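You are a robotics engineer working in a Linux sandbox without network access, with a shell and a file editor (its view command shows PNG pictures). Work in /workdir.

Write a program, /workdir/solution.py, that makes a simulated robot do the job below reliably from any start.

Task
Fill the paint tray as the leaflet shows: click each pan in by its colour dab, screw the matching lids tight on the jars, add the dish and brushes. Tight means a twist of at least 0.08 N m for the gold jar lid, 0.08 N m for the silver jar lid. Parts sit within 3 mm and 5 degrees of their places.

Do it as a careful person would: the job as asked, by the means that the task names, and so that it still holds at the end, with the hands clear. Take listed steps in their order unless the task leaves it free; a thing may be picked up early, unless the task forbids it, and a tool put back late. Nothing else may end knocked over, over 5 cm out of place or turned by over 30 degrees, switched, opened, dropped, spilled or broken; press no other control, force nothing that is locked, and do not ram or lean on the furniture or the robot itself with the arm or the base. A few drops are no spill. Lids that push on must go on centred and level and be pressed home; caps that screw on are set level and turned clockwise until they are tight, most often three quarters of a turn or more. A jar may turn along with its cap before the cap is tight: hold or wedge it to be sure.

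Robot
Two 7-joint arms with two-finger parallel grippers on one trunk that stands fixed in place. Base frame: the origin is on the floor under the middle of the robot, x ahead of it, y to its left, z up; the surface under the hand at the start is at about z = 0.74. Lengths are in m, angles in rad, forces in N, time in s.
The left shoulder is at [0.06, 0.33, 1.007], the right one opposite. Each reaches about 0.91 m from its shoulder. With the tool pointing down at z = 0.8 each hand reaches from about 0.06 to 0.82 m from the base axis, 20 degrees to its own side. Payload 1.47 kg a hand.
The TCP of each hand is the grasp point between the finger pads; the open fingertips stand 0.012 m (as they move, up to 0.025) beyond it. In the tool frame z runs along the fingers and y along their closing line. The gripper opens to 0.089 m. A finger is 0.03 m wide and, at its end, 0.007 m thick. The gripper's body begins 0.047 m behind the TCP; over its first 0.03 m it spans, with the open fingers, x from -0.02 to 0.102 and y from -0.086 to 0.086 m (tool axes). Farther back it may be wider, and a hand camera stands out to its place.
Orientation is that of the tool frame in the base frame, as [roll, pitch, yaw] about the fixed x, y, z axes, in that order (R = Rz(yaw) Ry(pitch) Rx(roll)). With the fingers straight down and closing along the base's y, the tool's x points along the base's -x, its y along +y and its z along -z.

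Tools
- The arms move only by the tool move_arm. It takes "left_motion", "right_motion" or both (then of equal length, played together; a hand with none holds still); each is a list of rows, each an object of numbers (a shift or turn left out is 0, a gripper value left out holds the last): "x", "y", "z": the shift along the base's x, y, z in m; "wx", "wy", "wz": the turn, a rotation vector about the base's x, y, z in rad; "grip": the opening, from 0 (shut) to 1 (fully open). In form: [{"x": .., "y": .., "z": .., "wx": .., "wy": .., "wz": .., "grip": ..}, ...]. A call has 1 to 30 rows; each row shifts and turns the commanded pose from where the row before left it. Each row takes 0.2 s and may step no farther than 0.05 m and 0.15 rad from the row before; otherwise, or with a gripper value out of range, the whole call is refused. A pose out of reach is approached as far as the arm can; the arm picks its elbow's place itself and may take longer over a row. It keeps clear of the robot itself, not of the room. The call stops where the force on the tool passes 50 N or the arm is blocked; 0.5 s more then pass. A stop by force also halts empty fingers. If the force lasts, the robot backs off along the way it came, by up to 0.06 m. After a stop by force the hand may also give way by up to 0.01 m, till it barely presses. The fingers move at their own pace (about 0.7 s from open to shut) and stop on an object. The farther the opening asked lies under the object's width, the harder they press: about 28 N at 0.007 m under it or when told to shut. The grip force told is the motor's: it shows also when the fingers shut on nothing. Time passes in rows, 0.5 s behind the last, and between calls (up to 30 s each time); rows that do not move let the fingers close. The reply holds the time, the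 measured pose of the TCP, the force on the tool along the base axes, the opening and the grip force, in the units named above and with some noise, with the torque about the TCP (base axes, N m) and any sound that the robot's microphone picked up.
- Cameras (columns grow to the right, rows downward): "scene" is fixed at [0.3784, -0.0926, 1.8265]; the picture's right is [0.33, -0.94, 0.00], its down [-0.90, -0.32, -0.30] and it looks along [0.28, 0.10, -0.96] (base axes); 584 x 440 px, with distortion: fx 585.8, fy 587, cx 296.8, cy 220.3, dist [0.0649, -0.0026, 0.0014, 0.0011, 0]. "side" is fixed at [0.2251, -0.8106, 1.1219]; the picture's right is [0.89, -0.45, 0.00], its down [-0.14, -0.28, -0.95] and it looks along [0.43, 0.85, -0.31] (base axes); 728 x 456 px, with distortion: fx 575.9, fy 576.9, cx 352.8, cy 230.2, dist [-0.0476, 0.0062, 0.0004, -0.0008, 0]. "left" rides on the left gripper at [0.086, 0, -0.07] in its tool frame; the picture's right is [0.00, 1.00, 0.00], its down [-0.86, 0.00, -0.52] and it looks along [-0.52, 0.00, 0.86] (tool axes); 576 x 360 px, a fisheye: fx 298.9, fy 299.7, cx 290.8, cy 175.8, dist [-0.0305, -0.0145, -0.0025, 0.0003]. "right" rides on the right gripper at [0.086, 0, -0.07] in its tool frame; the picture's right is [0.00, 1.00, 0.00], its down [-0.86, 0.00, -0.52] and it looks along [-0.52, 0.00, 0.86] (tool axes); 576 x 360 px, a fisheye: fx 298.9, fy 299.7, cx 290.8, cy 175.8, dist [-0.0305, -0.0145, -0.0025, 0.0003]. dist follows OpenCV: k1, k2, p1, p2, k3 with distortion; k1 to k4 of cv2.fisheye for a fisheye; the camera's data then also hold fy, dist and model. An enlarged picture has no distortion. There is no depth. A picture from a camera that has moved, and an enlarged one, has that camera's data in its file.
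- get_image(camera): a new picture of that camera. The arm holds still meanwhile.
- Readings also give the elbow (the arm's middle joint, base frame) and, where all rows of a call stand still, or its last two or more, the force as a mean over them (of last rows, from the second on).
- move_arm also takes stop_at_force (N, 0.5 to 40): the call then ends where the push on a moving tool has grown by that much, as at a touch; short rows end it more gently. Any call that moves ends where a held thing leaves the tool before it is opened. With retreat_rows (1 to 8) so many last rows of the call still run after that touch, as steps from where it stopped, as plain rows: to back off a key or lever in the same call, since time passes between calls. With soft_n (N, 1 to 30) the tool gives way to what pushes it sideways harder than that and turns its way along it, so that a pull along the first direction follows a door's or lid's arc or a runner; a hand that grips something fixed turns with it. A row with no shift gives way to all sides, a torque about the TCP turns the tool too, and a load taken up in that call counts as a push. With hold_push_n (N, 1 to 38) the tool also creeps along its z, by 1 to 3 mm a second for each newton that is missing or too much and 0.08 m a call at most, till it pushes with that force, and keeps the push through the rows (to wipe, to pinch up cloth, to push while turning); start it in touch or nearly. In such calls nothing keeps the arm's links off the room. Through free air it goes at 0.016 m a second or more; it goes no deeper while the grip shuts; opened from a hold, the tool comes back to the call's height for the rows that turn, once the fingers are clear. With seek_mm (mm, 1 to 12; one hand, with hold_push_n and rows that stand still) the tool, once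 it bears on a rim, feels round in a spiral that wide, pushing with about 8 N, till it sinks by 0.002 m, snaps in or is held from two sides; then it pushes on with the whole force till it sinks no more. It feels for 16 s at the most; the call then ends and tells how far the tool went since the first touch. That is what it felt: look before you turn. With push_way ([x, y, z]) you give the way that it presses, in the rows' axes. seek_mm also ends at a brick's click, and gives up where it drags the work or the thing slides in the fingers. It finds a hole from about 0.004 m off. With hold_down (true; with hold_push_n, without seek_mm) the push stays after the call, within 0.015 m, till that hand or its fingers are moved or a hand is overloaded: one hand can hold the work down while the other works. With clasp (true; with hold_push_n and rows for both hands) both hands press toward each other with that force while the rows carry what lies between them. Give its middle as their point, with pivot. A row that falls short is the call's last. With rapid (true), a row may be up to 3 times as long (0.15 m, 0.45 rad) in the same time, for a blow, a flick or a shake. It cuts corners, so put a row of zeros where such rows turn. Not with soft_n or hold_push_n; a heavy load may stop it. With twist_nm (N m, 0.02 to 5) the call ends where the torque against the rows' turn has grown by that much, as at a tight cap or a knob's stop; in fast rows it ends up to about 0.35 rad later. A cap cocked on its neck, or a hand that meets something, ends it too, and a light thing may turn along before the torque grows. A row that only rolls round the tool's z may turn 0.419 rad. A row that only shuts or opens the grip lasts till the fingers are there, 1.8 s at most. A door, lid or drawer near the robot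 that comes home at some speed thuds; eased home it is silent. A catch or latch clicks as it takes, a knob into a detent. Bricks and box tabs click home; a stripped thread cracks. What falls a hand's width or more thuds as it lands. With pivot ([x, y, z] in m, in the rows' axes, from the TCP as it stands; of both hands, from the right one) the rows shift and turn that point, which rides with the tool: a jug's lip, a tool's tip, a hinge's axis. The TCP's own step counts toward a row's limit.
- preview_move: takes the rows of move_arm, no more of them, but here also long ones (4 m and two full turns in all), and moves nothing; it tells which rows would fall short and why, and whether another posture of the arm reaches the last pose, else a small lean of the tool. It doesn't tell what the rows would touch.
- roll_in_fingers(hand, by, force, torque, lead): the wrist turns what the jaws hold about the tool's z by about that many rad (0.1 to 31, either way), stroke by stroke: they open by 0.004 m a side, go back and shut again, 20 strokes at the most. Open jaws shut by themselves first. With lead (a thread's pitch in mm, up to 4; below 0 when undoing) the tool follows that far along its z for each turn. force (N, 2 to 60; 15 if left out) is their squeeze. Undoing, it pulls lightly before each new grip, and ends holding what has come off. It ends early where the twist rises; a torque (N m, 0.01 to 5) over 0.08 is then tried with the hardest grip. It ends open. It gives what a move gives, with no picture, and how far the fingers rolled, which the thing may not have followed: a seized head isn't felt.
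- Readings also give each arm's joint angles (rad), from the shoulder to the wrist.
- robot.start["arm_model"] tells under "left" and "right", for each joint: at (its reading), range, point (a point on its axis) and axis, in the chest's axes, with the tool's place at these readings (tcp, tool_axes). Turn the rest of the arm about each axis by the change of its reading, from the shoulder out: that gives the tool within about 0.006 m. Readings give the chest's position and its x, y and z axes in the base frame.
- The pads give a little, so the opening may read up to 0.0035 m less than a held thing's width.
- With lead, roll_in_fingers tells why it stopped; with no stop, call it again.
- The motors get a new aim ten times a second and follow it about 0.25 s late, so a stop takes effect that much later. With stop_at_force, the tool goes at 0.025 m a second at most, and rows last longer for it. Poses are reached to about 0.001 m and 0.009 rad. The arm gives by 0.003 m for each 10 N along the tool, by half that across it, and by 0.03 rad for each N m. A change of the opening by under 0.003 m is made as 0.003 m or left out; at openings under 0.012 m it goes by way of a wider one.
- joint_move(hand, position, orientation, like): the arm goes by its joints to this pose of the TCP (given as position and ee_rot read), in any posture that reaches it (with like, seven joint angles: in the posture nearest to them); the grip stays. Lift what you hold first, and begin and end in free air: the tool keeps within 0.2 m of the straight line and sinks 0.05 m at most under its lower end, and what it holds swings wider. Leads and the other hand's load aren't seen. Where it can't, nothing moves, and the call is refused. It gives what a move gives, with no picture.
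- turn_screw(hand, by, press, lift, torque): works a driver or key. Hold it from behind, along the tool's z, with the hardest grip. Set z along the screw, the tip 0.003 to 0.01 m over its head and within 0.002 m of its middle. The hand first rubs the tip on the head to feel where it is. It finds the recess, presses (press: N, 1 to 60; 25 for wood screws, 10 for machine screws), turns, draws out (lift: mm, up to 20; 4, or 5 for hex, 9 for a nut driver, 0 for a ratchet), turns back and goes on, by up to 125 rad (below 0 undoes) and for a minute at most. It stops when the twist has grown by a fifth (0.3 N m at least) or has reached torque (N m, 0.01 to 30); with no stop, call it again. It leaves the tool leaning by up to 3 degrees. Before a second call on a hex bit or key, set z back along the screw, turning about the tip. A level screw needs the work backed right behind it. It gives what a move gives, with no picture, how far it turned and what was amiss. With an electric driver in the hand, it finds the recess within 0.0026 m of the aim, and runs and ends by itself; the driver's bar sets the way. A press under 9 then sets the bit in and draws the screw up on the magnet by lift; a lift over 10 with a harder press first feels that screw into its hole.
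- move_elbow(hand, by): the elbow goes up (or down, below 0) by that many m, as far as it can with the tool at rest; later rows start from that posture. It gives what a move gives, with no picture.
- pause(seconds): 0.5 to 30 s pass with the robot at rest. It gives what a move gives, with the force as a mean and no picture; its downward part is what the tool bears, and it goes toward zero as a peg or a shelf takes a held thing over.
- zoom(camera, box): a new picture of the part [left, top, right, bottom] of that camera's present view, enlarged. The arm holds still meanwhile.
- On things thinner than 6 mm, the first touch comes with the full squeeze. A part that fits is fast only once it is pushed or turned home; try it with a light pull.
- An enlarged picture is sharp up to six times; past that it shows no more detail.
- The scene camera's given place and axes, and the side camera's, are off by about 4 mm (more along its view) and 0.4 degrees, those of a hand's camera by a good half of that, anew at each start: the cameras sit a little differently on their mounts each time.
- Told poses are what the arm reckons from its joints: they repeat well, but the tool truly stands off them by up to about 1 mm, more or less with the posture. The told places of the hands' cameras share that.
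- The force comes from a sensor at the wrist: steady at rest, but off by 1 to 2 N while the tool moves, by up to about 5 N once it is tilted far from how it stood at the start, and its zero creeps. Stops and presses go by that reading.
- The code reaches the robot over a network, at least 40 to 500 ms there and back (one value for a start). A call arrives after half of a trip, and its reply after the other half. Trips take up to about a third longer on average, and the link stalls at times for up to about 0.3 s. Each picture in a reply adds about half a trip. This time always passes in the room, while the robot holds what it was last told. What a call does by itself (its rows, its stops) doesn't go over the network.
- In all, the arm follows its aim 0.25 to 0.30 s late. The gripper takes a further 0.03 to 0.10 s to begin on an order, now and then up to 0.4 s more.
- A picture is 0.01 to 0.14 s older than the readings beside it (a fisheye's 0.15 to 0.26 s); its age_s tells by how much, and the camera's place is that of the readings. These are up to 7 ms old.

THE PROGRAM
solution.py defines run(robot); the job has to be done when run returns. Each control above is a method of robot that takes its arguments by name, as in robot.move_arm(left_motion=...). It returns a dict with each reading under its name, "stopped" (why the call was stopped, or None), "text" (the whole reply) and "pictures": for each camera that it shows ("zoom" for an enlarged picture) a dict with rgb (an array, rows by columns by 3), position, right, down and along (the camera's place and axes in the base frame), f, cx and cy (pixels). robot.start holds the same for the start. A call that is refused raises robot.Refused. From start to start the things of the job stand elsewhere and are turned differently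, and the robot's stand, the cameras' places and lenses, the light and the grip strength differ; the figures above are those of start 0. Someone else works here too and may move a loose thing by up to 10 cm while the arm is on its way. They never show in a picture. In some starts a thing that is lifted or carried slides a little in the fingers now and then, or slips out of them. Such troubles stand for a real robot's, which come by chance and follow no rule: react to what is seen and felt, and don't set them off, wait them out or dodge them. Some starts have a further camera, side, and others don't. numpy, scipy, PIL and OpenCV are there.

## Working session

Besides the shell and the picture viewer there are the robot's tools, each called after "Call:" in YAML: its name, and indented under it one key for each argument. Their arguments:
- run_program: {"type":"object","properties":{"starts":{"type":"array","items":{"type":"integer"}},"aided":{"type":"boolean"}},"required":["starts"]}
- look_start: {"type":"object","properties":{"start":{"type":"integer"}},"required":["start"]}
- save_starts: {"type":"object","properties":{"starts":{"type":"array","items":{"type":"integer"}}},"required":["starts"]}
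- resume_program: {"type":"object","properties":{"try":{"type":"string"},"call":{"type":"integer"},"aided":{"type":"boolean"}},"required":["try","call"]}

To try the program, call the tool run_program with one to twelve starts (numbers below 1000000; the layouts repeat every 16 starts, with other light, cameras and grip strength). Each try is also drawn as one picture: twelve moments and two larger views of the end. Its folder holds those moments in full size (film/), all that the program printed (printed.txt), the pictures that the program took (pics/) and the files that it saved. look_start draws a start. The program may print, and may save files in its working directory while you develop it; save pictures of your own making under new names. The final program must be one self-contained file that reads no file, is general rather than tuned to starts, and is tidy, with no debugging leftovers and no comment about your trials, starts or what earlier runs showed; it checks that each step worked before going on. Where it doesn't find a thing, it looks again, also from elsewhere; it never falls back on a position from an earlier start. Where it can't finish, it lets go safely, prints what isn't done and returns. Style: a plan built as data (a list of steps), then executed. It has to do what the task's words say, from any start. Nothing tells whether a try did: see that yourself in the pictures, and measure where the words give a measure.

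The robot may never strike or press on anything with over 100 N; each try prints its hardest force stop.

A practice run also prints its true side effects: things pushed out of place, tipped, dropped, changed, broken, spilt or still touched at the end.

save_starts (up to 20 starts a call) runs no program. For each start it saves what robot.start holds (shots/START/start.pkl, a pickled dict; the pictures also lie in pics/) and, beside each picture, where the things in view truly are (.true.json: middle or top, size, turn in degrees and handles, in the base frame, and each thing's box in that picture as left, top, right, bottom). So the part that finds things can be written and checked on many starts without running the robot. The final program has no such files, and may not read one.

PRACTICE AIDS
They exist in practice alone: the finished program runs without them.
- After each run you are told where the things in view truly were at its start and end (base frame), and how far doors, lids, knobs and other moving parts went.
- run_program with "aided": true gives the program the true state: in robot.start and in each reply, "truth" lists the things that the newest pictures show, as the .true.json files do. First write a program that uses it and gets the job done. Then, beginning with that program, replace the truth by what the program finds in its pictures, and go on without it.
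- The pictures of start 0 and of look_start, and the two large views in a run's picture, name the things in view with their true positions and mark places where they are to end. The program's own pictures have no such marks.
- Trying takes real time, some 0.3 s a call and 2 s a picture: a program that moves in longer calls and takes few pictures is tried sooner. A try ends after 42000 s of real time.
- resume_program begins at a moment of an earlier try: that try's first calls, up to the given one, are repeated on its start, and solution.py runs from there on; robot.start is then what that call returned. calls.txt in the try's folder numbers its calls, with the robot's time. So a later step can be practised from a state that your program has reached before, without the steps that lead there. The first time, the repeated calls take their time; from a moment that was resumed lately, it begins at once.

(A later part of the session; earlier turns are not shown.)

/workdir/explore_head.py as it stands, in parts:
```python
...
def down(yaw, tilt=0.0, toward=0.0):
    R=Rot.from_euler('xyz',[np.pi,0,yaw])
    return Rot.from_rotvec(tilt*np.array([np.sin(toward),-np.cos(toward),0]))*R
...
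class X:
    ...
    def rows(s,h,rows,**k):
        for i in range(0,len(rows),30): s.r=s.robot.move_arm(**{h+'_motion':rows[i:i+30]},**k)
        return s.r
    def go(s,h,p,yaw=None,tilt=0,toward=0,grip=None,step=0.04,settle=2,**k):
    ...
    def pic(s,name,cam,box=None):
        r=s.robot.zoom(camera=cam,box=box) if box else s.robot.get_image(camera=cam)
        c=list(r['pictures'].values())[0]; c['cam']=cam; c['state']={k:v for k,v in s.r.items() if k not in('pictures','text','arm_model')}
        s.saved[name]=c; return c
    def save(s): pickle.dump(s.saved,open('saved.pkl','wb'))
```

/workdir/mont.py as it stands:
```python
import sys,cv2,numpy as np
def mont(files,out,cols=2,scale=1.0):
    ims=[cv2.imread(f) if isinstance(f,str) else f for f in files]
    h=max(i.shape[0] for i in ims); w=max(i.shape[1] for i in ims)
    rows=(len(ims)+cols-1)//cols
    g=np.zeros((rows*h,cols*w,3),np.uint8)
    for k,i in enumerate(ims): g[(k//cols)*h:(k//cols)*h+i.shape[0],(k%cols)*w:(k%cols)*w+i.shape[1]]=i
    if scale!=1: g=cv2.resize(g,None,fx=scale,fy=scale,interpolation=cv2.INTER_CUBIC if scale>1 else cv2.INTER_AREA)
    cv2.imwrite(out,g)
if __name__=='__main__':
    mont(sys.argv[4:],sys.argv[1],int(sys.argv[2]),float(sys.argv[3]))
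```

View /workdir/v/a.png

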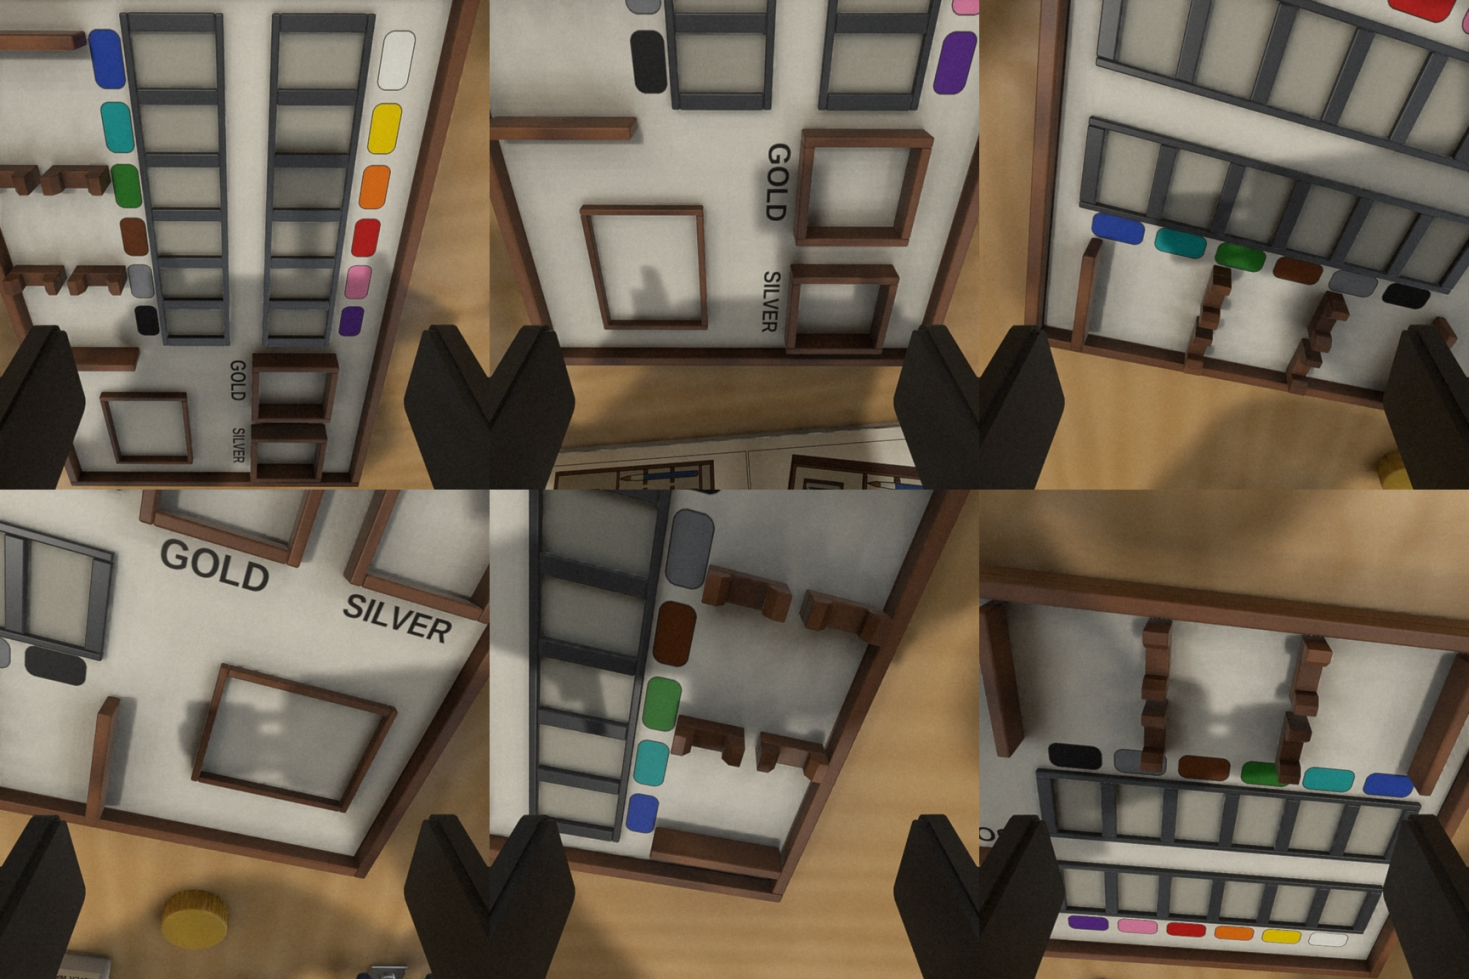

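```bash
cd /workdir; mkdir -p src; cat > src/a_geom.py <<'EOF'
import cv2
import numpy as np
from scipy import ndimage
from scipy.optimize import least_squares, linear_sum_assignment
from scipy.spatial.transform import Rotation as Rot

MM = 0.001
UP = np.array([0.0, 0.0, 1.0])


# ---------------------------------------------------------------- geometry

def wrap(angle, period=2 * np.pi):
    return (angle + period / 2) % period - period / 2


def heading(angle):
    return np.array([np.cos(angle), np.sin(angle), 0.0])


class Pose:
    """A rigid placement: rotation matrix R and origin p."""

    def __init__(self, p=(0, 0, 0), R=np.eye(3)):
        self.p, self.R = np.array(p, float), np.array(R, float)

    @staticmethod
    def flat(x, y, z, yaw=0.0):
        c, s = np.cos(yaw), np.sin(yaw)
        return Pose((x, y, z), [[c, -s, 0], [s, c, 0], [0, 0, 1]])

    @staticmethod
    def twist(v):
        return Pose(v[:3], Rot.from_rotvec(v[3:]).as_matrix())

    def __mul__(self, other):
        return Pose(self(other.p), self.R @ other.R)

    def __call__(self, points):
        return np.asarray(points) @ self.R.T + self.p

    def inv(self):
        return Pose(-self.p @ self.R, self.R.T)

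    def shifted(self, shift):
        return Pose(self.p + shift, self.R)

    @property
    def yaw(self):
        return np.arctan2(self.R[1, 0], self.R[0, 0])

    @property
    def lean(self):
        return np.arccos(min(1.0, abs(self.R[2, 2])))


def prism(outline, *levels):
    """Corners (m) of an upright convex body, from its outline and heights in mm."""
    return np.array([[x, y, z] for z in levels for x, y in outline], float) * MM


def rect(x, y, sx, sy, radius=0.0):
    """Outline of a rectangle, with rounded corners if a radius is given."""
    arcs = np.radians([0, 22.5, 45, 67.5, 90]) if radius else [0.0]
    return [(x + i * (sx / 2 - radius) + radius * np.cos(a + k * np.pi / 2),
             y + j * (sy / 2 - radius) + radius * np.sin(a + k * np.pi / 2))
            for k, (i, j) in enumerate([(1, 1), (-1, 1), (-1, -1), (1, -1)]) for a in arcs]


def circle(diameter):
    return [(diameter / 2 * np.cos(a), diameter / 2 * np.sin(a)) for a in np.arange(48) * np.pi / 24]


def frame(x, y, sx, sy, wall, *levels):
    """Four walls round an opening of sx by sy."""
    return [prism(rect(x + k * (sx + wall) / 2, y, wall, sy + 2 * wall), *levels) for k in (-1, 1)] + \
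           [prism(rect(x, y + k * (sy + wall) / 2, sx + 2 * wall, wall), *levels) for k in (-1, 1)]


def hull(points):
    """Indices of the convex hull of points in a plane, counter-clockwise."""
    return cv2.convexHull((points[:, :2] / MM).astype(np.float32), returnPoints=False)[:, 0]


def outside(polygon, points):
    """How far each point lies outside a convex counter-clockwise polygon (below 0: inside)."""
    edge = np.roll(polygon, -1, 0) - polygon
    normal = np.c_[edge[:, 1], -edge[:, 0]] / (np.hypot(*edge.T)[:, None] + 1e-12)
    return (points[:, :2] @ normal.T - (polygon * normal).sum(1)).max(1)


def gap(a, b):
    """Clearance between two convex polygons (below 0: they overlap)."""
    def one_way(p, q):
        edge = np.roll(p, -1, 0) - p
        normal = np.c_[edge[:, 1], -edge[:, 0]] / (np.hypot(*edge.T)[:, None] + 1e-12)
        return (q @ normal.T - (p * normal).sum(1)).min(0).max()
    return max(one_way(a, b), one_way(b, a))


def footprint(points):
    return points[hull(points), :2]


EOF
cat > src/b_view.py <<'EOF'
# ---------------------------------------------------------------- pictures

class View:
    """A picture with its camera; `blind` lists convex bodies that hide part of it."""

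    def __init__(self, picture, mount=Pose(), blind=()):
        self.data = picture
        self.rgb = np.asarray(picture["rgb"], np.float32)
        self.smooth = cv2.GaussianBlur(self.rgb, (0, 0), 0.9)
        axes = np.array([picture["right"], picture["down"], picture["along"]], float).T
        self.told = Pose(picture["position"], Rot.from_matrix(axes).as_matrix())
        self.camera = self.told * mount
        self.blind = list(blind)

    def project(self, points, camera=None):
        data = self.data
        q = (camera or self.camera).inv()(points)
        a = q[..., :2] / np.maximum(q[..., 2:], 1e-3)
        r = np.linalg.norm(a, axis=-1, keepdims=True) + 1e-12
        if data.get("model") == "fisheye":
            k, t = data["dist"], np.arctan(r)
            a = a / r * t * (1 + k[0] * t ** 2 + k[1] * t ** 4 + k[2] * t ** 6 + k[3] * t ** 8)
        elif data.get("dist") is not None:
            k, r2 = data["dist"], np.minimum(r, 1.2) ** 2
            shear = 2 * (a @ [k[3], k[2]])[..., None]
            a = a * (1 + k[0] * r2 + k[1] * r2 ** 2 + k[4] * r2 ** 3 + shear) + r2 * [k[3], k[2]]
        return a * [data["f"], data.get("fy", data["f"])] + [data["cx"], data["cy"]]

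    def contains(self, uv, margin=2):
        h, w = self.rgb.shape[:2]
        return (uv >= margin).all(-1) & (uv[..., 0] < w - 1 - margin) & (uv[..., 1] < h - 1 - margin)

    def read(self, uv, sharp=False):
        grid = uv.reshape(len(uv), -1, 2).astype(np.float32)
        values = cv2.remap(self.rgb if sharp else self.smooth, grid[..., 0], grid[..., 1],
                           cv2.INTER_LINEAR, borderMode=cv2.BORDER_REPLICATE)
        return values.reshape(*uv.shape[:-1], 3)

    def cast(self, points, level=TABLE):
        """Where the lines of sight through points meet a level plane."""
        eye = self.camera.p
        return eye[:2] + (points[:, :2] - eye[:2]) * (eye[2] - level) / np.maximum(eye[2] - points[:, 2:], 2 * MM)

    def hidden(self, points, bodies, margin):
        spots, covered = self.cast(points), np.zeros(len(points), bool)
        for body in bodies:
            covered |= outside(footprint(self.cast(body)), spots) < margin
        return covered

    def colour(self, points):
        """Median colour of the points that are in view."""
        uv = self.project(points)
        uv = uv[self.contains(uv) & ~self.hidden(points, self.blind, 0.0)]
        return np.median(self.read(uv), 0) if len(uv) else np.full(3, np.nan)


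class Part:
    """A convex piece of a model. Parts of one group merge into one outline, and parts of a
    higher group lie in front of those of a lower one."""

    def __init__(self, corners, group=0, dark=False, weight=1.0):
        self.corners, self.group, self.dark, self.weight = corners, group, dark, weight


class Outline:
    """Points on the visible outlines of a model, and the edges that a picture shows near them."""

    def __init__(self, view, parts, pose, hide=(), step=1.5 * MM):
        self.view = view
        spots = [view.cast(pose(part.corners)) for part in parts]
        rings = [hull(s) for s in spots]
        points, tangents, owner, self.source = [], [], [], []
        for k, (part, ring) in enumerate(zip(parts, rings)):
            a, b = part.corners[ring], part.corners[np.roll(ring, -1)]
            ends = np.r_[0, np.cumsum(np.linalg.norm(b - a, axis=1))]
            at = np.arange(step / 2, ends[-1], step)
            i = np.searchsorted(ends, at) - 1
            t = (at - ends[i]) / (ends[i + 1] - ends[i])
            points.append(a[i] + (b - a)[i] * t[:, None])
            tangents.append((b - a)[i] / (ends[i + 1] - ends[i])[:, None])
            owner.append(np.full(len(i), k))
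            self.source.append(np.c_[owner[-1], ring[i], np.roll(ring, -1)[i], t])
        points, tangents, owner = np.vstack(points), np.vstack(tangents), np.concatenate(owner)
        world = pose(points)
        spot = view.cast(world)
        along = view.cast(pose(points + tangents * 0.1 * MM)) - spot
        beside = spot + np.c_[along[:, 1], -along[:, 0]] / (np.hypot(*along.T)[:, None] + 1e-12) * 0.5 * MM
        group = np.array([part.group for part in parts])[owner]
        keep = view.contains(view.project(world), 6) & ~view.hidden(world, [*view.blind, *hide], 1.2 * MM)
        keep &= np.array([part.weight > 0 for part in parts])[owner]
        for k, part in enumerate(parts):
            test = keep & (owner != k) & (group <= part.group)
            keep[test] = outside(spots[k][rings[k]], beside[test]) > 0.2 * MM
        self.points, self.tangents, self.owner = points[keep], tangents[keep], owner[keep]
        self.source = np.vstack(self.source)[keep]
        self.dark = np.array([part.dark for part in parts])[self.owner]
        self.weight = np.array([part.weight for part in parts])[self.owner]

    def place(self, pose):
        """Pixels of the points, the outward normals there, and the pixels to a metre along these."""
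        world = pose(self.points)
        uv = self.view.project(world)
        along = self.view.project(pose(self.points + self.tangents * 0.1 * MM)) - uv
        along /= np.hypot(*along.T)[:, None] + 1e-12
        scale = self.view.data["f"] / np.linalg.norm(world - self.view.camera.p, axis=1)
        return uv, np.c_[-along[:, 1], along[:, 0]], scale

    def slopes(self, uv, normal, reach):
        """Edge strength at each pixel from -reach to reach along the normals."""
        line = uv[:, None] + normal[:, None] * np.arange(-reach - 1, reach + 2)[:, None]
        side = np.c_[normal[:, 1], -normal[:, 0]][:, None]
        profile = sum(self.view.read(line + side * k) for k in (-1.5, 0, 1.5)) / 3
        slope = (profile[:, 2:] - profile[:, :-2]) / (profile[:, 1:-1].mean(2, keepdims=True) + 25) ** 0.5
        return np.where(self.dark[:, None], np.maximum(slope.mean(2), 0), np.sqrt((slope ** 2).mean(2)))

    def match(self, pose, reach):
        """Finds the best edge within reach (m) of each point."""
        uv, self.normal, self.scale = self.place(pose)
        n = max(2, int(round(reach * np.median(self.scale)))) + 1
        slope = self.slopes(uv, self.normal, n)
        peak = (slope[:, 1:-1] >= slope[:, :-2]) & (slope[:, 1:-1] > slope[:, 2:])
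        near = np.exp(-0.7 * (np.arange(1 - n, n) / n) ** 2)
        i = (np.sqrt(slope[:, 1:-1]) * peak * near).argmax(1) + 1
        row = np.arange(len(uv))
        before, top, after = slope[row, i - 1], slope[row, i], slope[row, i + 1]
        offset = i - n + np.clip((after - before) / (2 * np.maximum(2 * top - before - after, 1e-6)), -0.5, 0.5)
        self.edge = uv + self.normal * offset[:, None]
        self.strength = np.clip(top / EDGE_STRENGTH - 0.4, 0, 1) * peak[row, i - 1]

    def errors(self, pose, camera=None):
        """Distance (m) of each point from its edge."""
        uv = self.view.project(pose(self.points), camera)
        return ((uv - self.edge) * self.normal).sum(1) / self.scale

    def support(self, pose, within=0.35 * MM):
        """Share of the outline that lies on an edge."""
        within = np.maximum(within, 0.9 / self.scale)
        good = (np.abs(self.errors(pose)) < within) & (self.strength > 0.2)
        return float(np.average(good, weights=self.weight))


def settle(residuals, start, spread, stiffness=None, rounds=4):
    """Robust least squares; residuals(x) gives errors and weights, stiffness holds x near zero."""
    x = np.array(start, float)
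    hold = np.diag(np.zeros(len(x)) + 1e-9 if stiffness is None else np.square(stiffness))
    for _ in range(rounds):
        error, weight = residuals(x)
        slope = np.array([(residuals(x + d)[0] - error) / 1e-6 for d in np.eye(len(x)) * 1e-6]).T
        weight = weight / (1 + (error / spread) ** 2) ** 2
        x -= np.linalg.solve(slope.T @ (slope * weight[:, None]) + hold, slope.T @ (error * weight) + hold @ x)
    return x


def fit(view, parts, pose, free=(0, 1, 5), reaches=(3, 1.5, 0.8, 0.5), hide=(), step=1.5 * MM, stiffness=None):
    """Lays a model on a picture by moving it along its free axes (x, y, z, then turns about them).
    Returns the pose and the share of the outline that the picture bears out."""
    basis, x = np.eye(6)[list(free)], np.zeros(len(free))
    stiffness = np.full(len(free), 1e-3) if stiffness is None else stiffness
    for reach in reaches:
        outline = Outline(view, parts, pose * Pose.twist(x @ basis), hide, step)
        if len(outline.points) < 12:
            return pose, 0.0
        outline.match(pose * Pose.twist(x @ basis), reach * MM)
        spread = max(reach * MM * 0.7, 1.0 / np.median(outline.scale))
        x = settle(lambda v: (outline.errors(pose * Pose.twist(v @ basis)), outline.strength * outline.weight),
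                   x, spread, stiffness)
    found = pose * Pose.twist(x @ basis)
    return found, outline.support(found)


EOF
cat > dev1.py <<'EOF'
import pickle,sys
exec(open('src/a_geom.py').read()); TABLE=0.74; EDGE_STRENGTH=0.6
exec(open('src/b_view.py').read())
def fingers(st,h):
    T=Pose(st[h+'_position'],Rot.from_euler('xyz',st[h+'_ee_rot']).as_matrix()); w=st[h+'_gripper_width']*1000
    tip=25-12.7*max(0,(w-30)/59)**2
    return [T(np.vstack([prism(rect(0,k*(w/2+3.5),32,9),tip+1),prism(rect(0,k*(w/2+10),34,22),tip-45)])) for k in(-1,1)]
def draw(view,o,pose,scale=1):
    im=np.ascontiguousarray(view.rgb.astype(np.uint8)[:,:,::-1]); im=cv2.resize(im,None,fx=scale,fy=scale,interpolation=cv2.INTER_CUBIC)
    uv,n,s=o.place(pose)
    for (u,v),(a,b) in zip((uv+.5)*scale-.5,n): cv2.circle(im,(int(u*16),int(v*16)),12,(0,255,0),-1,cv2.LINE_AA,4)
    return im
EOF
cat > ba.py <<'EOF'
exec(open('dev1.py').read())
from mont import mont
s=pickle.load(open('runs/005_start0/saved.pkl','rb'))
D=dict(x0=-122.7,pitch=26.2,y1=49,y2=-5.5,wx=20.2,wy=31.2,we=6,ws=3,wh=4,gx=56.5,sx=120,jy=49.5,js=39.5,jw=4,jh=12,dx=99.5,dy=-39.5,dsx=62,dsy=46,dw=3,dh=4,
 d1=78,d2=-32,dabx=21,daby=11.5,s1=-130,s2=30,sy0=-37,sy1=-93,sw=4,sh=18,c1=-77,c2=-25,cw=7,cy1=-49.5,cy2=-80,cl=25,ch=10,ph=20,pin=12,wall_x=150,wall_y=95,wall_h=10)
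def model(d):
    g=type('g',(),d); P=[]
    for y in (g.y1,g.y2):
        xm=g.x0+2.5*g.pitch; L=5*g.pitch+g.wx+2*g.we
        for k in(-1,1): P.append(prism(rect(xm,y+k*(g.wy+g.ws)/2,L,g.ws),0,g.wh))
        for k in range(1,6): P.append(prism(rect(g.x0+(k-.5)*g.pitch,y,g.pitch-g.wx,g.wy+2),0,g.wh))
        for k in(-1,1): P.append(prism(rect(xm+k*(L-g.we)/2,y,g.we,g.wy+2*g.ws),0,g.wh))
    for x in(g.gx,g.sx): P+=frame(x,g.jy,g.js,g.js,g.jw,0,g.jh)
    P+=frame(g.dx,g.dy,g.dsx,g.dsy,g.dw,0,g.dh)
    for x in(g.s1,g.s2): P.append(prism(rect(x,(g.sy0+g.sy1)/2,g.sw,g.sy0-g.sy1),0,g.sh))
    for x in(g.c1,g.c2):
        for y in(g.cy1,g.cy2):
            P.append(prism(rect(x,y,g.cw,g.cl),0,g.ch))
            for k in(-1,1): P.append(prism(rect(x,y+k*(g.cl+g.pin)/4,g.cw,(g.cl-g.pin)/2),0,g.ph))
    P=[Part(p,1,True) for p in P]
    for y in(g.d1,g.d2):
        for k in range(6): P.append(Part(prism(rect(g.x0+k*g.pitch,y,g.dabx,g.daby,3.5),0),0,True))
    P+=[Part(p,1,True) for p in frame(0,0,2*g.wall_x,2*g.wall_y,5,0,g.wall_h)]
    return P
keys=list(D); views=[View(s['t%d'%k],blind=fingers(s['t%d'%k]['state'],'right')) for k in range(14)]
x=np.r_[0.594,0.064,0.750,-0.244,np.zeros(6),[D[k]*MM for k in keys]]; x0=x.copy()
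def unpack(x): return Pose.flat(*x[:4]),Pose.twist(x[4:10]),model(dict(zip(keys,x[10:]/MM)))
for it,reach in enumerate([3,2.5,2,2,1.5,1.5,1,1,0.7,0.5,0.4]):
    pose,mount,parts=unpack(x); os_=[]
    for v in views:
        v.camera=v.told*mount; o=Outline(v,parts,pose); o.match(pose,reach*MM)
        pl=o.points; o.strength*=(np.abs(pl[:,0])<0.1535)&(np.abs(pl[:,1])<0.0985)
        off=np.r_[0,np.cumsum([len(p.corners) for p in parts])]; k=o.source[:,0].astype(int)
        o.i=off[k]+o.source[:,1].astype(int); o.j=off[k]+o.source[:,2].astype(int); os_.append(o)
    def res(dx):
        pose,mount,parts=unpack(x0+dx); V=np.vstack([p.corners for p in parts]); e=[]
        for o in os_:
            o.points=V[o.i]+(V[o.j]-V[o.i])*o.source[:,3:]; e.append(o.errors(pose,o.view.told*mount))
        return np.concatenate(e),np.concatenate([o.strength for o in os_])
    st=np.r_[[1e-3]*4,[0.3]*3,[0.05]*3,[30 if it<2 else 0.05]*len(keys)]; st[10+keys.index('wall_x')]*=1
    x=x0+settle(res,x-x0,reach*MM*0.5,st,2)
    e,w=res(x-x0); print(reach,np.median(np.abs(e[w>.5]))/MM)
print(np.round(x[:10],5)); print({k:round(float(v),2) for k,v in zip(keys,x[10:]/MM)})
pose,mount,parts=unpack(x)
for v in views:
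    p,sup=fit(v,parts,pose,free=(0,1,2,5),reaches=(1,.5,.4)); d=pose.inv()*p; print(np.round(d.p/MM,2),round(np.degrees(d.yaw),2),round(sup,2))
mont([draw(views[k],os_[k],pose) for k in(1,9,12,6)],'v/a.png',2,1)
EOF
time python3 ba.py
```

```text
3 0.9188268862938437
2.5 0.7306797451570717
2 0.39372548080192127
2 0.2750586893647484
1.5 0.25195417389715935
1.5 0.2634791854141447
1 0.23703129802030473
1 0.23506300582927123
0.7 0.20520762610739832
0.5 0.20452174064308296
0.4 0.20059426465210609
[ 5.9437e-01  6.2900e-02  7.6122e-01 -2.4500e-01 -2.2000e-04  3.3800e-03
 -2.3700e-03 -3.0000e-04  1.6100e-03  1.0100e-03]
{'x0': -122.22, 'pitch': 26.05, 'y1': 48.0, 'y2': -6.02, 'wx': 19.75, 'wy': 30.65, 'we': 6.12, 'ws': 3.05, 'wh': 1.1, 'gx': 55.1, 'sx': 117.94, 'jy': 47.68, 'js': 39.22, 'jw': 3.78, 'jh': 10.64, 'dx': 98.01, 'dy': -39.96, 'dsx': 61.34, 'dsy': 45.48, 'dw': 2.67, 'dh': 4.6, 'd1': 76.78, 'd2': -31.5, 'dabx': 22.15, 'daby': 11.74, 's1': -129.61, 's2': 29.55, 'sy0': -37.24, 'sy1': -94.74, 'sw': 5.05, 'sh': 12.58, 'c1': -76.15, 'c2': -23.9, 'cw': 8.22, 'cy1': -48.65, 'cy2': -79.22, 'cl': 24.0, 'ch': 1.24, 'ph': 17.26, 'pin': 13.83, 'wall_x': 147.95, 'wall_y': 92.78, 'wall_h': 1.92}
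[-0.67 -0.13  2.  ] -0.01 0.56
[-0.11 -0.03  1.79] -0.0 0.49
[-0.93  0.01  1.88] -0.01 0.49
[-0.36 -0.38  0.09] 0.06 0.25
[ 0.13 -0.14  1.97] 0.02 0.4
[ 0.19 -0.74  0.32] 0.04 0.15
[ 0.04 -0.26  1.9 ] 0.01 0.39
[0.58 0.22 2.3 ] 0.0 0.49
[0.35 0.01 2.13] 0.04 0.54
[0.91 0.12 2.38] -0.04 0.4
[-0.12 -2.04  1.76] 0.03 0.3
[-0.12 -0.38  1.56] -0.01 0.31
[-0.07 -0.01  1.91] -0.0 0.37
[-0.06 -0.24  1.45] 0.02 0.33
real	0m11.986s
user	0m13.514s
sys	0m0.522s
```

View /workdir/v/a.png

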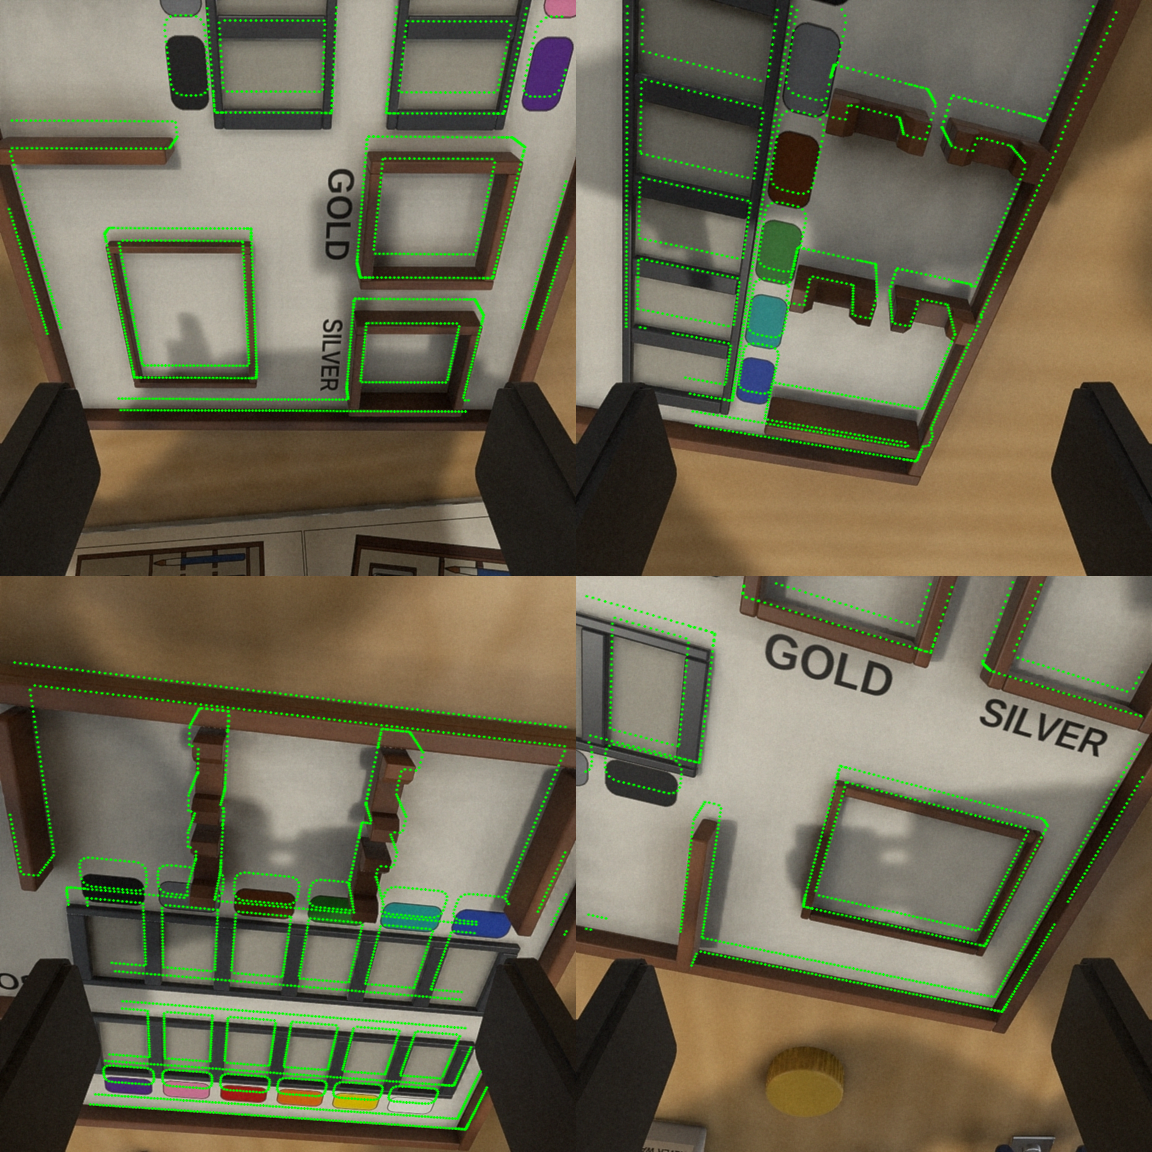

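```bash
cd /workdir; cat >> src/b_view.py <<'EOF'
def search(view, parts, pose, span, pitch, turns=(0.0,), hide=(), count=300):
    """The pose, on a level grid round the given one, whose outline lies best on the picture's edges."""
    scale = view.data["f"] / np.linalg.norm(pose.p - view.camera.p)
    blur = max(0.6, 0.55 * pitch * scale)
    soft = cv2.GaussianBlur(view.rgb, (0, 0), blur)
    gain = (blur + 0.8) / (soft.mean(2, keepdims=True) + 25) ** 0.5
    gx, gy = (cv2.Sobel(soft, cv2.CV_32F, dx, 1 - dx, ksize=1) * gain for dx in (1, 0))
    tensor = np.dstack([(gx * gx).mean(2), 2 * (gx * gy).mean(2), (gy * gy).mean(2)])
    signed = np.dstack([gx.mean(2), gy.mean(2)])
    line = np.arange(-round(span / pitch), round(span / pitch) + 1) * pitch
    shifts = np.array([(x, y, 0) for x in line for y in line])
    best = (-1.0, pose)
    for turn in turns:
        trial = pose * Pose.flat(0, 0, 0, turn)
        outline = Outline(view, parts, trial, hide)
        if len(outline.points) < 12:
            continue
        some = slice(None, None, max(1, len(outline.points) // count))
        nx, ny = outline.place(trial)[1][some].T
        uv = view.project(trial(outline.points[some]) + shifts[:, None]).astype(np.float32)
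        t, s = (cv2.remap(m, uv[..., 0], uv[..., 1], cv2.INTER_LINEAR) for m in (tensor, signed))
        any_way = np.sqrt(np.maximum(t[..., 0] * nx * nx + t[..., 1] * nx * ny + t[..., 2] * ny * ny, 0))
        slope = np.where(outline.dark[some], s[..., 0] * nx + s[..., 1] * ny, any_way)
        score = np.average(np.tanh(slope / (4 * EDGE_STRENGTH)), 1, outline.weight[some])
        best = max(best, (score.max(), trial.shifted(shifts[score.argmax()])), key=lambda b: b[0])
    return best[1], best[0]


EOF
python3 - <<'EOF'
src=open('/workdir/ba.py').read()
exec(src[:src.index('x=np.r_')])
parts=model(D)
import time
for v in views:
    r=[]; t=time.time()
    for z in (0.744,0.747,0.750,0.753,0.756):
        p,sc=search(v,parts,Pose.flat(0.594,0.064,z,-0.244),12*MM,1*MM); r.append((sc,p))
    sc,p=max(r,key=lambda a:a[0]); p,sup=fit(v,parts,p,free=(0,1,2,5))
    print(np.round(p.p,4),round(p.yaw,3),round(sc,2),round(sup,2),round(time.time()-t,1), np.round(v.camera.R[:,2],2))
EOF
```

```text
[0.598  0.0605 0.7551] -0.248 0.74 0.57 0.6 [ 0.5  -0.13 -0.86]
[0.5967 0.0611 0.7551] -0.245 0.86 0.57 0.5 [ 0.5  -0.13 -0.86]
[0.5982 0.0621 0.7552] -0.249 0.63 0.43 0.5 [ 0.5  -0.12 -0.86]
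[0.5972 0.061  0.7557] -0.246 0.73 0.59 0.5 [ 0.5  -0.12 -0.86]
[0.5924 0.0592 0.7545] -0.245 0.76 0.48 0.5 [ 0.02 -0.52 -0.85]
[0.5945 0.0596 0.7548] -0.24 0.68 0.46 0.5 [ 0.01 -0.52 -0.85]
[0.5922 0.0598 0.7556] -0.245 0.71 0.52 0.5 [ 0.02 -0.51 -0.86]
[0.591  0.0641 0.7546] -0.243 0.71 0.52 0.5 [-0.51  0.   -0.86]
[0.5896 0.0639 0.754 ] -0.245 0.79 0.49 0.6 [-0.52  0.   -0.85]
[0.5905 0.0647 0.7529] -0.244 0.71 0.53 0.5 [-0.52 -0.   -0.86]
[0.5962 0.0675 0.7544] -0.242 0.75 0.48 0.5 [ 0.06  0.52 -0.85]
[0.5946 0.0668 0.7549] -0.247 0.82 0.53 0.5 [ 0.07  0.51 -0.86]
[0.5959 0.068  0.7555] -0.244 0.64 0.49 0.5 [ 0.07  0.51 -0.86]
[0.5957 0.0676 0.7533] -0.246 0.82 0.65 0.6 [ 0.07  0.51 -0.86]
```

```bash
cd /workdir; sed -i 's/x=np.r_\[0.594,0.064,0.750,-0.244,np.zeros(6)/x=np.r_[0.594,0.064,0.755,-0.244,0,-0.0032,-0.0019,0,0,0/; s/wh=4,/wh=3,/; s/wall_h=10/wall_h=7/; s/ph=20/ph=15/; s/sh=18/sh=15/; s/ch=10/ch=6/; s/wall_x=150,wall_y=95/wall_x=149,wall_y=94/' ba.py; python3 ba.py
```

```text
3 0.34940544636876986
2.5 0.31181464703927264
2 0.14574995391770407
2 0.1345688222820158
1.5 0.1255661520190741
1.5 0.12503525660199535
1 0.12039702422421977
1 0.12031381991235919
0.7 0.11770918549288174
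0.5 0.11527020752810889
0.4 0.11252314237753178
[ 5.9424e-01  6.3530e-02  7.5922e-01 -2.4494e-01  2.2000e-04 -9.0000e-04
 -3.4200e-03  3.3700e-03  2.7900e-03  1.5400e-03]
{'x0': -121.82, 'pitch': 25.97, 'y1': 47.99, 'y2': -5.92, 'wx': 19.9, 'wy': 30.93, 'we': 6.02, 'ws': 2.76, 'wh': 2.2, 'gx': 55.1, 'sx': 117.99, 'jy': 48.0, 'js': 39.23, 'jw': 3.83, 'jh': 9.8, 'dx': 98.03, 'dy': -39.93, 'dsx': 61.54, 'dsy': 45.48, 'dw': 2.85, 'dh': 3.8, 'd1': 76.8, 'd2': -31.53, 'dabx': 21.06, 'daby': 11.7, 's1': -129.42, 's2': 29.61, 'sy0': -38.38, 'sy1': -94.22, 'sw': 4.66, 'sh': 13.31, 'c1': -75.81, 'c2': -23.86, 'cw': 7.8, 'cy1': -49.97, 'cy2': -79.82, 'cl': 23.52, 'ch': 6.32, 'ph': 13.54, 'pin': 11.79, 'wall_x': 147.88, 'wall_y': 92.94, 'wall_h': 2.38}
[ 0.09 -0.14  0.7 ] -0.05 0.83
[0.01 0.   0.95] -0.03 0.93
[0.08 0.13 0.49] -0.02 0.88
[0.25 0.19 1.57] -0.02 0.8
[-0.22  0.22  1.3 ] 0.08 0.83
[0.1  0.11 1.33] 0.02 0.87
[-0.2   0.12  1.18] 0.03 0.82
[0.13 0.21 1.28] 0.04 0.9
[ 0.08 -0.13  1.01] 0.01 0.86
[0.2  0.06 1.11] 0.0 0.79
[-0.13 -0.01  0.97] 0.0 0.9
[ 0.1  -0.01  0.82] -0.0 0.91
[-0.05  0.17  0.88] -0.05 0.84
[-0.01  0.1   1.07] 0.02 0.86
```

View /workdir/v/a.png

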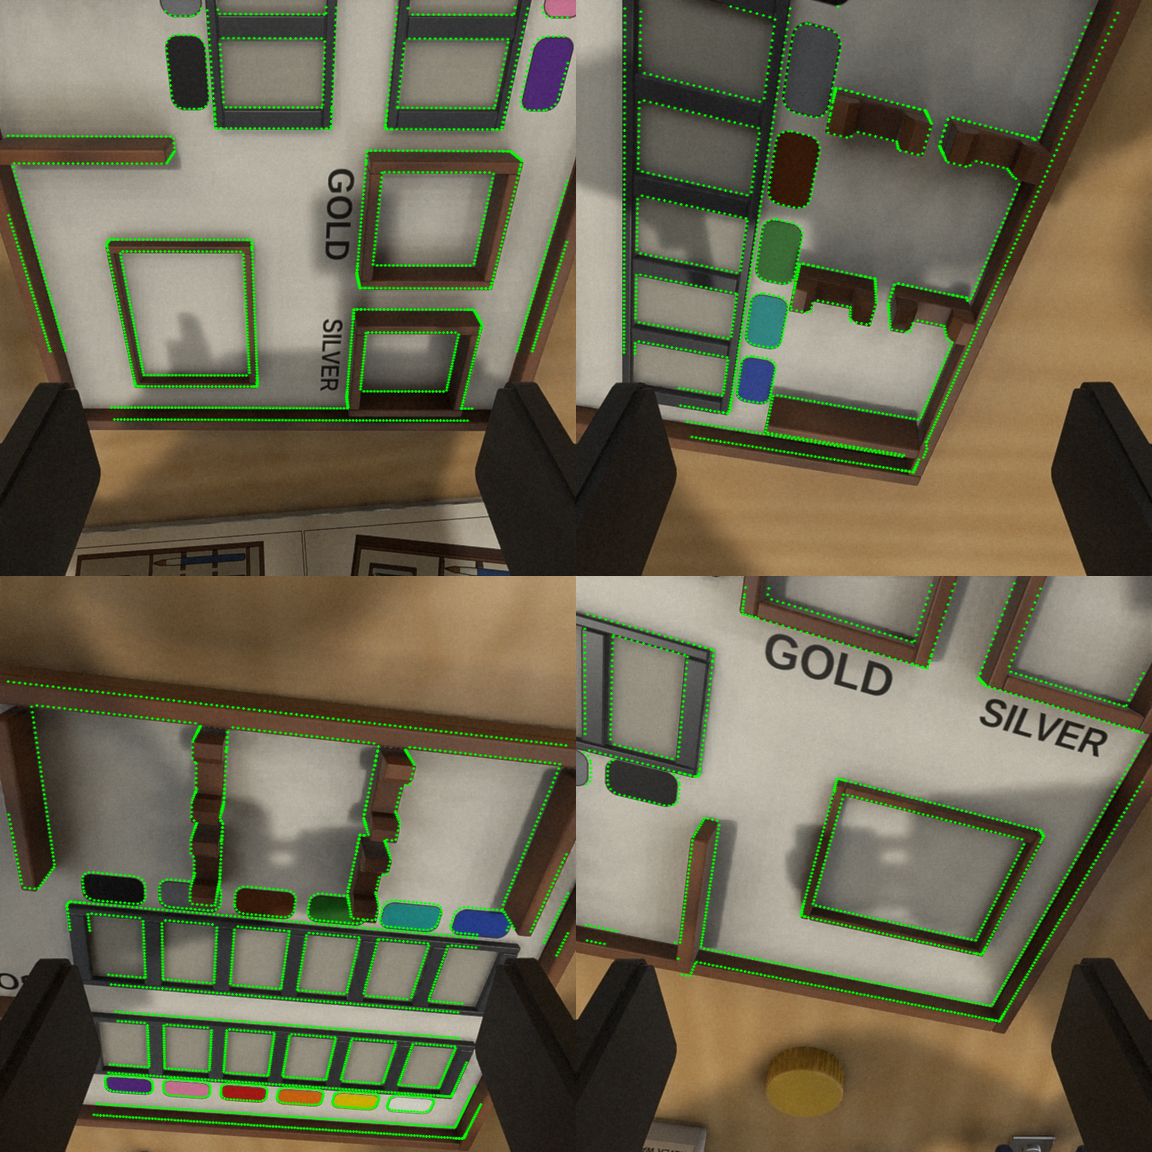

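```bash
cd /workdir; cat explore_head.py > solution.py; cat >> solution.py <<'EOF'
def run(robot):
    x=X(robot)
    x.go('left',[0.24,0.52,1.08],yaw=-1.57)
    x.go('right',[0.5,-0.2,0.95],yaw=1.57)
    B=[150,40,430,320]; B2=[200,110,380,290]
    h='right'
    def err(p,yaw):
        q,R=x.pose(h); return np.array(p)-q,(down(yaw)*R.inv()).as_rotvec()
    def servo(p,yaw):
        x.go(h,p,yaw=yaw)
        for k in range(6):
            d,w=err(p,yaw); x.p('   E',k,np.round(d*1000,2),np.round(w*1000,1))
            if k==0: x.r=robot.pause(seconds=0.5); continue
            x.rows(h,[dict(x=d[0],y=d[1],z=d[2],wx=w[0],wy=w[1],wz=w[2]),dict(x=0)])
    k=0
    for name,(a,b) in dict(gj=(.613,-.283),sj=(.561,-.186),dish=(.619,-.393),sl=(.672,-.243),gl=(.642,-.15),br=(.75,-.24)).items():
        for yaw in ((2.6,0.9,-0.8,-2.4) if k%2==0 else (-2.4,-0.8,0.9,2.6)):
            p=[a+0.01*np.cos(yaw),b+0.01*np.sin(yaw),0.82 if name!='br' else 0.85]
            if name=='br' and abs(yaw)<1: continue
            if name in('gj','br') : servo(p,yaw)
            else: x.go(h,p,yaw=yaw)
            x.pic('%s%.1f'%(name,yaw),h,B2 if name!='br' else B)
        k+=1
    x.go(h,[0.5,0.0,0.9],yaw=1.0)
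    x.go(h,[0.487,0.299-0.06,0.84],yaw=1.0)
    for yaw in (2.5,1.0,-0.5,-1.8):
        x.go(h,[0.487+0.01*np.cos(yaw),0.24+0.01*np.sin(yaw),0.81],yaw=yaw); x.pic('pan%.1f'%yaw,h,B)
    c,s=np.cos(-0.245),np.sin(-0.245)
    T=lambda a,b,z:[0.5942+c*a-s*b,0.0635+s*a+c*b,z]
    x.go(h,[0.487,0.2,0.86],yaw=1.326,grip=0.0)
    for (a,b) in [(0.052,-0.04),(-0.057,0.048),(0.09,-0.0965)]:
        x.go(h,T(a,b,0.81),yaw=1.326 if a<0 or b>-0.09 else -0.245)
        x.go(h,T(a,b,0.765),step=0.002,settle=0,stop_at_force=2); x.go(h,T(a,b,0.81))
    x.go(h,T(0.0295,-0.066,0.81),yaw=1.326,grip=0.25)
    x.go(h,T(0.0295,-0.066,0.784)); x.rows(h,[dict(grip=0.0)]); x.st(h,'grip')
    for i in range(3):
        x.rows(h,[dict(x=-0.002)]*5); x.st(h,'drag')
    x.rows(h,[dict(grip=0.25)]); x.go(h,np.array(T(0.0295,-0.066,0.86))+[-0.03,0,0])
    x.save()
EOF
```

```text
(no output)
```

Call:
run_program:
  starts: [0]

```text
start 0: the program ran to its end; ended at 192 s after 111 calls; force stops 0; side effects: none; picture: runs/006_start0/film.png
truly, at the start (base frame, m): paint tray middle [0.594, 0.064, 0.755], turned -14.0 degrees; gold wax jar middle [0.613, -0.283, 0.757], turned -38.0 degrees; silver wax jar middle [0.561, -0.186, 0.757], turned -102.0 degrees; mixing dish middle [0.619, -0.393, 0.748], turned -113.0 degrees; blue paintbrush middle [0.739, -0.24, 0.756], turned -90.0 degrees; blue paintbrush middle [0.781, -0.24, 0.756], turned -90.0 degrees; white paint pan middle [0.681, 0.463, 0.746], turned 61.0 degrees; yellow paint pan middle [0.606, 0.416, 0.746], turned 44.0 degrees; orange paint pan middle [0.652, 0.339, 0.746], turned 5.0 degrees; red paint pan middle [0.645, 0.233, 0.746], turned 12.0 degrees; pink paint pan middle [0.841, 0.321,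 0.746], turned 113.0 degrees; purple paint pan middle [0.487, 0.299, 0.746], turned -77.0 degrees; blue paint pan middle [0.699, 0.293, 0.746], turned 175.0 degrees; teal paint pan middle [0.576, 0.324, 0.746], turned 56.0 degrees; green paint pan middle [0.724, 0.231, 0.746], turned 59.0 degrees; brown paint pan middle [0.545, 0.384, 0.746], turned -144.0 degrees
truly, at the end (base frame, m): paint tray middle [0.569, 0.061, 0.755], turned -15.0 degrees; gold wax jar middle [0.613, -0.283, 0.757], turned -38.0 degrees; silver wax jar middle [0.561, -0.186, 0.757], turned -102.0 degrees; mixing dish middle [0.619, -0.393, 0.748], turned -113.0 degrees; blue paintbrush middle [0.739, -0.24, 0.756], turned -90.0 degrees; blue paintbrush middle [0.781, -0.24, 0.756], turned -90.0 degrees; white paint pan middle [0.681, 0.463, 0.746], turned 61.0 degrees; yellow paint pan middle [0.606, 0.416, 0.746], turned 44.0 degrees; orange paint pan middle [0.652, 0.339, 0.746], turned 5.0 degrees; red paint pan middle [0.645, 0.233, 0.746], turned 12.0 degrees; pink paint pan middle [0.841, 0.321, 0.746], turned 113.0 degrees; purple paint pan middle [0.487, 0.299, 0.746], turned -77.0 degrees; blue paint pan middle [0.699, 0.293, 0.746], turned 175.0 degrees; teal paint pan middle [0.576, 0.324, 0.746], turned 56.0 degrees; green paint pan middle [0.724, 0.231, 0.746], turned 59.0 degrees; brown paint pan middle [0.545, 0.384, 0.746], turned -144.0 degrees
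```

```bash
cd /workdir; grep "   E" runs/006_start0/log.txt | head -30; tail -17 runs/006_start0/log.txt | sed 's/ j \[[^]]*\]//' | cut -c1-170 | grep -E "0.765|grip|drag"; python3 -c "
import pickle
from mont import mont
s=pickle.load(open('runs/006_start0/saved.pkl','rb'))
print(list(s))
mont([s[k]['rgb'][:,:,::-1] for k in ['gj0.9','sj0.9','dish0.9','sl0.9','gl0.9','br2.6','br-2.4','pan-1.8']],'v/a.png',4,0.66)
"
```

```text
   E 0 [-0.37 -0.44  0.2 ] [ 0.5 -0.3  5. ]
   E 1 [-0.27 -0.44  0.1 ] [1.5 1.4 5. ]
   E 2 [-0.27 -0.34  0.1 ] [ 0.3 -0.2 -4. ]
   E 3 [-0.27 -0.44  0.1 ] [ 0.3 -0.2 -4. ]
   E 4 [-0.57  0.66  0.1 ] [ 0.5 -0.3  5. ]
   E 5 [0.73 0.06 0.3 ] [1.5 1.4 5. ]
   E 0 [ 1.02 -0.47  0.9 ] [-0.9  5.3 -1. ]
   E 1 [ 1.02 -0.47  0.8 ] [-0.9  5.3 -1. ]
   E 2 [-0.48  0.03 -0.2 ] [-0.9  5.3 -1. ]
   E 3 [-0.18  0.23  0.5 ] [ 4.3 -2.6 -1. ]
   E 4 [ 0.02  0.33 -0.8 ] [ 2.7 -1.4 -1. ]
   E 5 [ 0.12 -0.67  0.7 ] [-4.7 -6.  -2. ]
   E 0 [-0.73 -0.07 -0.2 ] [ 0.3  2.5 -2. ]
   E 1 [-0.83 -0.07 -0.3 ] [ 0.3  2.5 -4. ]
   E 2 [ 0.47  0.13 -0.4 ] [ 0.3  2.5 -4. ]
   E 3 [-0.53 -0.27  0.3 ] [ 3.1 -6.1  5. ]
   E 4 [ 0.47  0.23 -0.1 ] [-7.5  0.5 -2. ]
   E 5 [ 0.47 -0.17 -0.1 ] [ 1.8  1.  -2. ]
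   E 0 [ 0.83 -0.35  0.3 ] [-3.8  3.3  1. ]
   E 1 [ 0.73 -0.35  0.2 ] [-2.9  4.1  0. ]
   E 2 [-0.27 -0.85  0.3 ] [-0.6 -4.6  0. ]
   E 3 [0.43 0.75 0.5 ] [-0.6 -4.6  0. ]
   E 4 [-0.37  0.15 -0.8 ] [-2.9  4.1  0. ]
   E 5 [ 0.03 -0.15  0.5 ] [ 8.9 -1.4 -0. ]
   E 0 [-0.07 -0.45 -0.2 ] [-2.5  0.4 -2. ]
   E 1 [ 0.03 -0.25  0.2 ] [-2.5  0.4 -2. ]
   E 2 [ 0.03 -0.25  0.2 ] [-2.5  0.4 -2. ]
   E 3 [-0.07  0.65 -0.9 ] [6.2 3.  7. ]
   E 4 [-0.07 -0.25  0.  ] [-2.5  0.4 -2. ]
   E 5 [ 0.03 -0.15  0.1 ] [-2.5  0.4 -2. ]
go [0.6349 0.0121 0.765 ] 1.33 161.3 [0.6353, 0.0122, 0.7803] [3.14, 0.006, 1.332] F [0.0, -0.2, 0.9] T [0.02, 0.03, 0.0] w 0.0 22.8 stopped in row 17 (right hand): the f
go [0.5505 0.1239 0.765 ] 1.33 168.3 [0.5504, 0.1238, 0.7833] [-3.138, -0.002, 1.323] F [-0.3, -0.3, 0.7] T [0.02, -0.03, -0.01] w 0.0 22.1 stopped in row 16 (right hand)
go [ 0.6581 -0.0519  0.765 ] -0.24 176.6 [0.6584, -0.0512, 0.788] [3.138, -0.003, -0.244] F [-0.4, -0.2, 0.4] T [0.04, -0.06, -0.01] w 0.0 22.5 stopped in row 14 (right h
grip 183.8 [0.6067, -0.0073, 0.7839] [3.14, 0.0, 1.328] F [0.0, -0.1, 0.1] T [0.04, -0.01, -0.12] w 0.0052 26.4 None None
drag 185.6 [0.5992, -0.0095, 0.7838] [3.14, 0.001, 1.318] F [3.2, -0.9, 0.1] T [0.08, -0.11, -0.26] w 0.0052 26.5 None None
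drag 187.3 [0.59, -0.01, 0.7838] [3.14, 0.005, 1.314] F [4.0, -0.7, 0.0] T [0.02, -0.09, -0.34] w 0.0052 27.6 None None
drag 189.0 [0.5802, -0.0101, 0.7838] [3.14, 0.007, 1.314] F [3.8, -1.1, 0.1] T [0.01, -0.1, -0.34] w 0.0052 27.1 None None
['gj2.6', 'gj0.9', 'gj-0.8', 'gj-2.4', 'sj-2.4', 'sj-0.8', 'sj0.9', 'sj2.6', 'dish2.6', 'dish0.9', 'dish-0.8', 'dish-2.4', 'sl-2.4', 'sl-0.8', 'sl0.9', 'sl2.6', 'gl2.6', 'gl0.9', 'gl-0.8', 'gl-2.4', 'br-2.4', 'br2.6', 'pan2.5', 'pan1.0', 'pan-0.5', 'pan-1.8']
```

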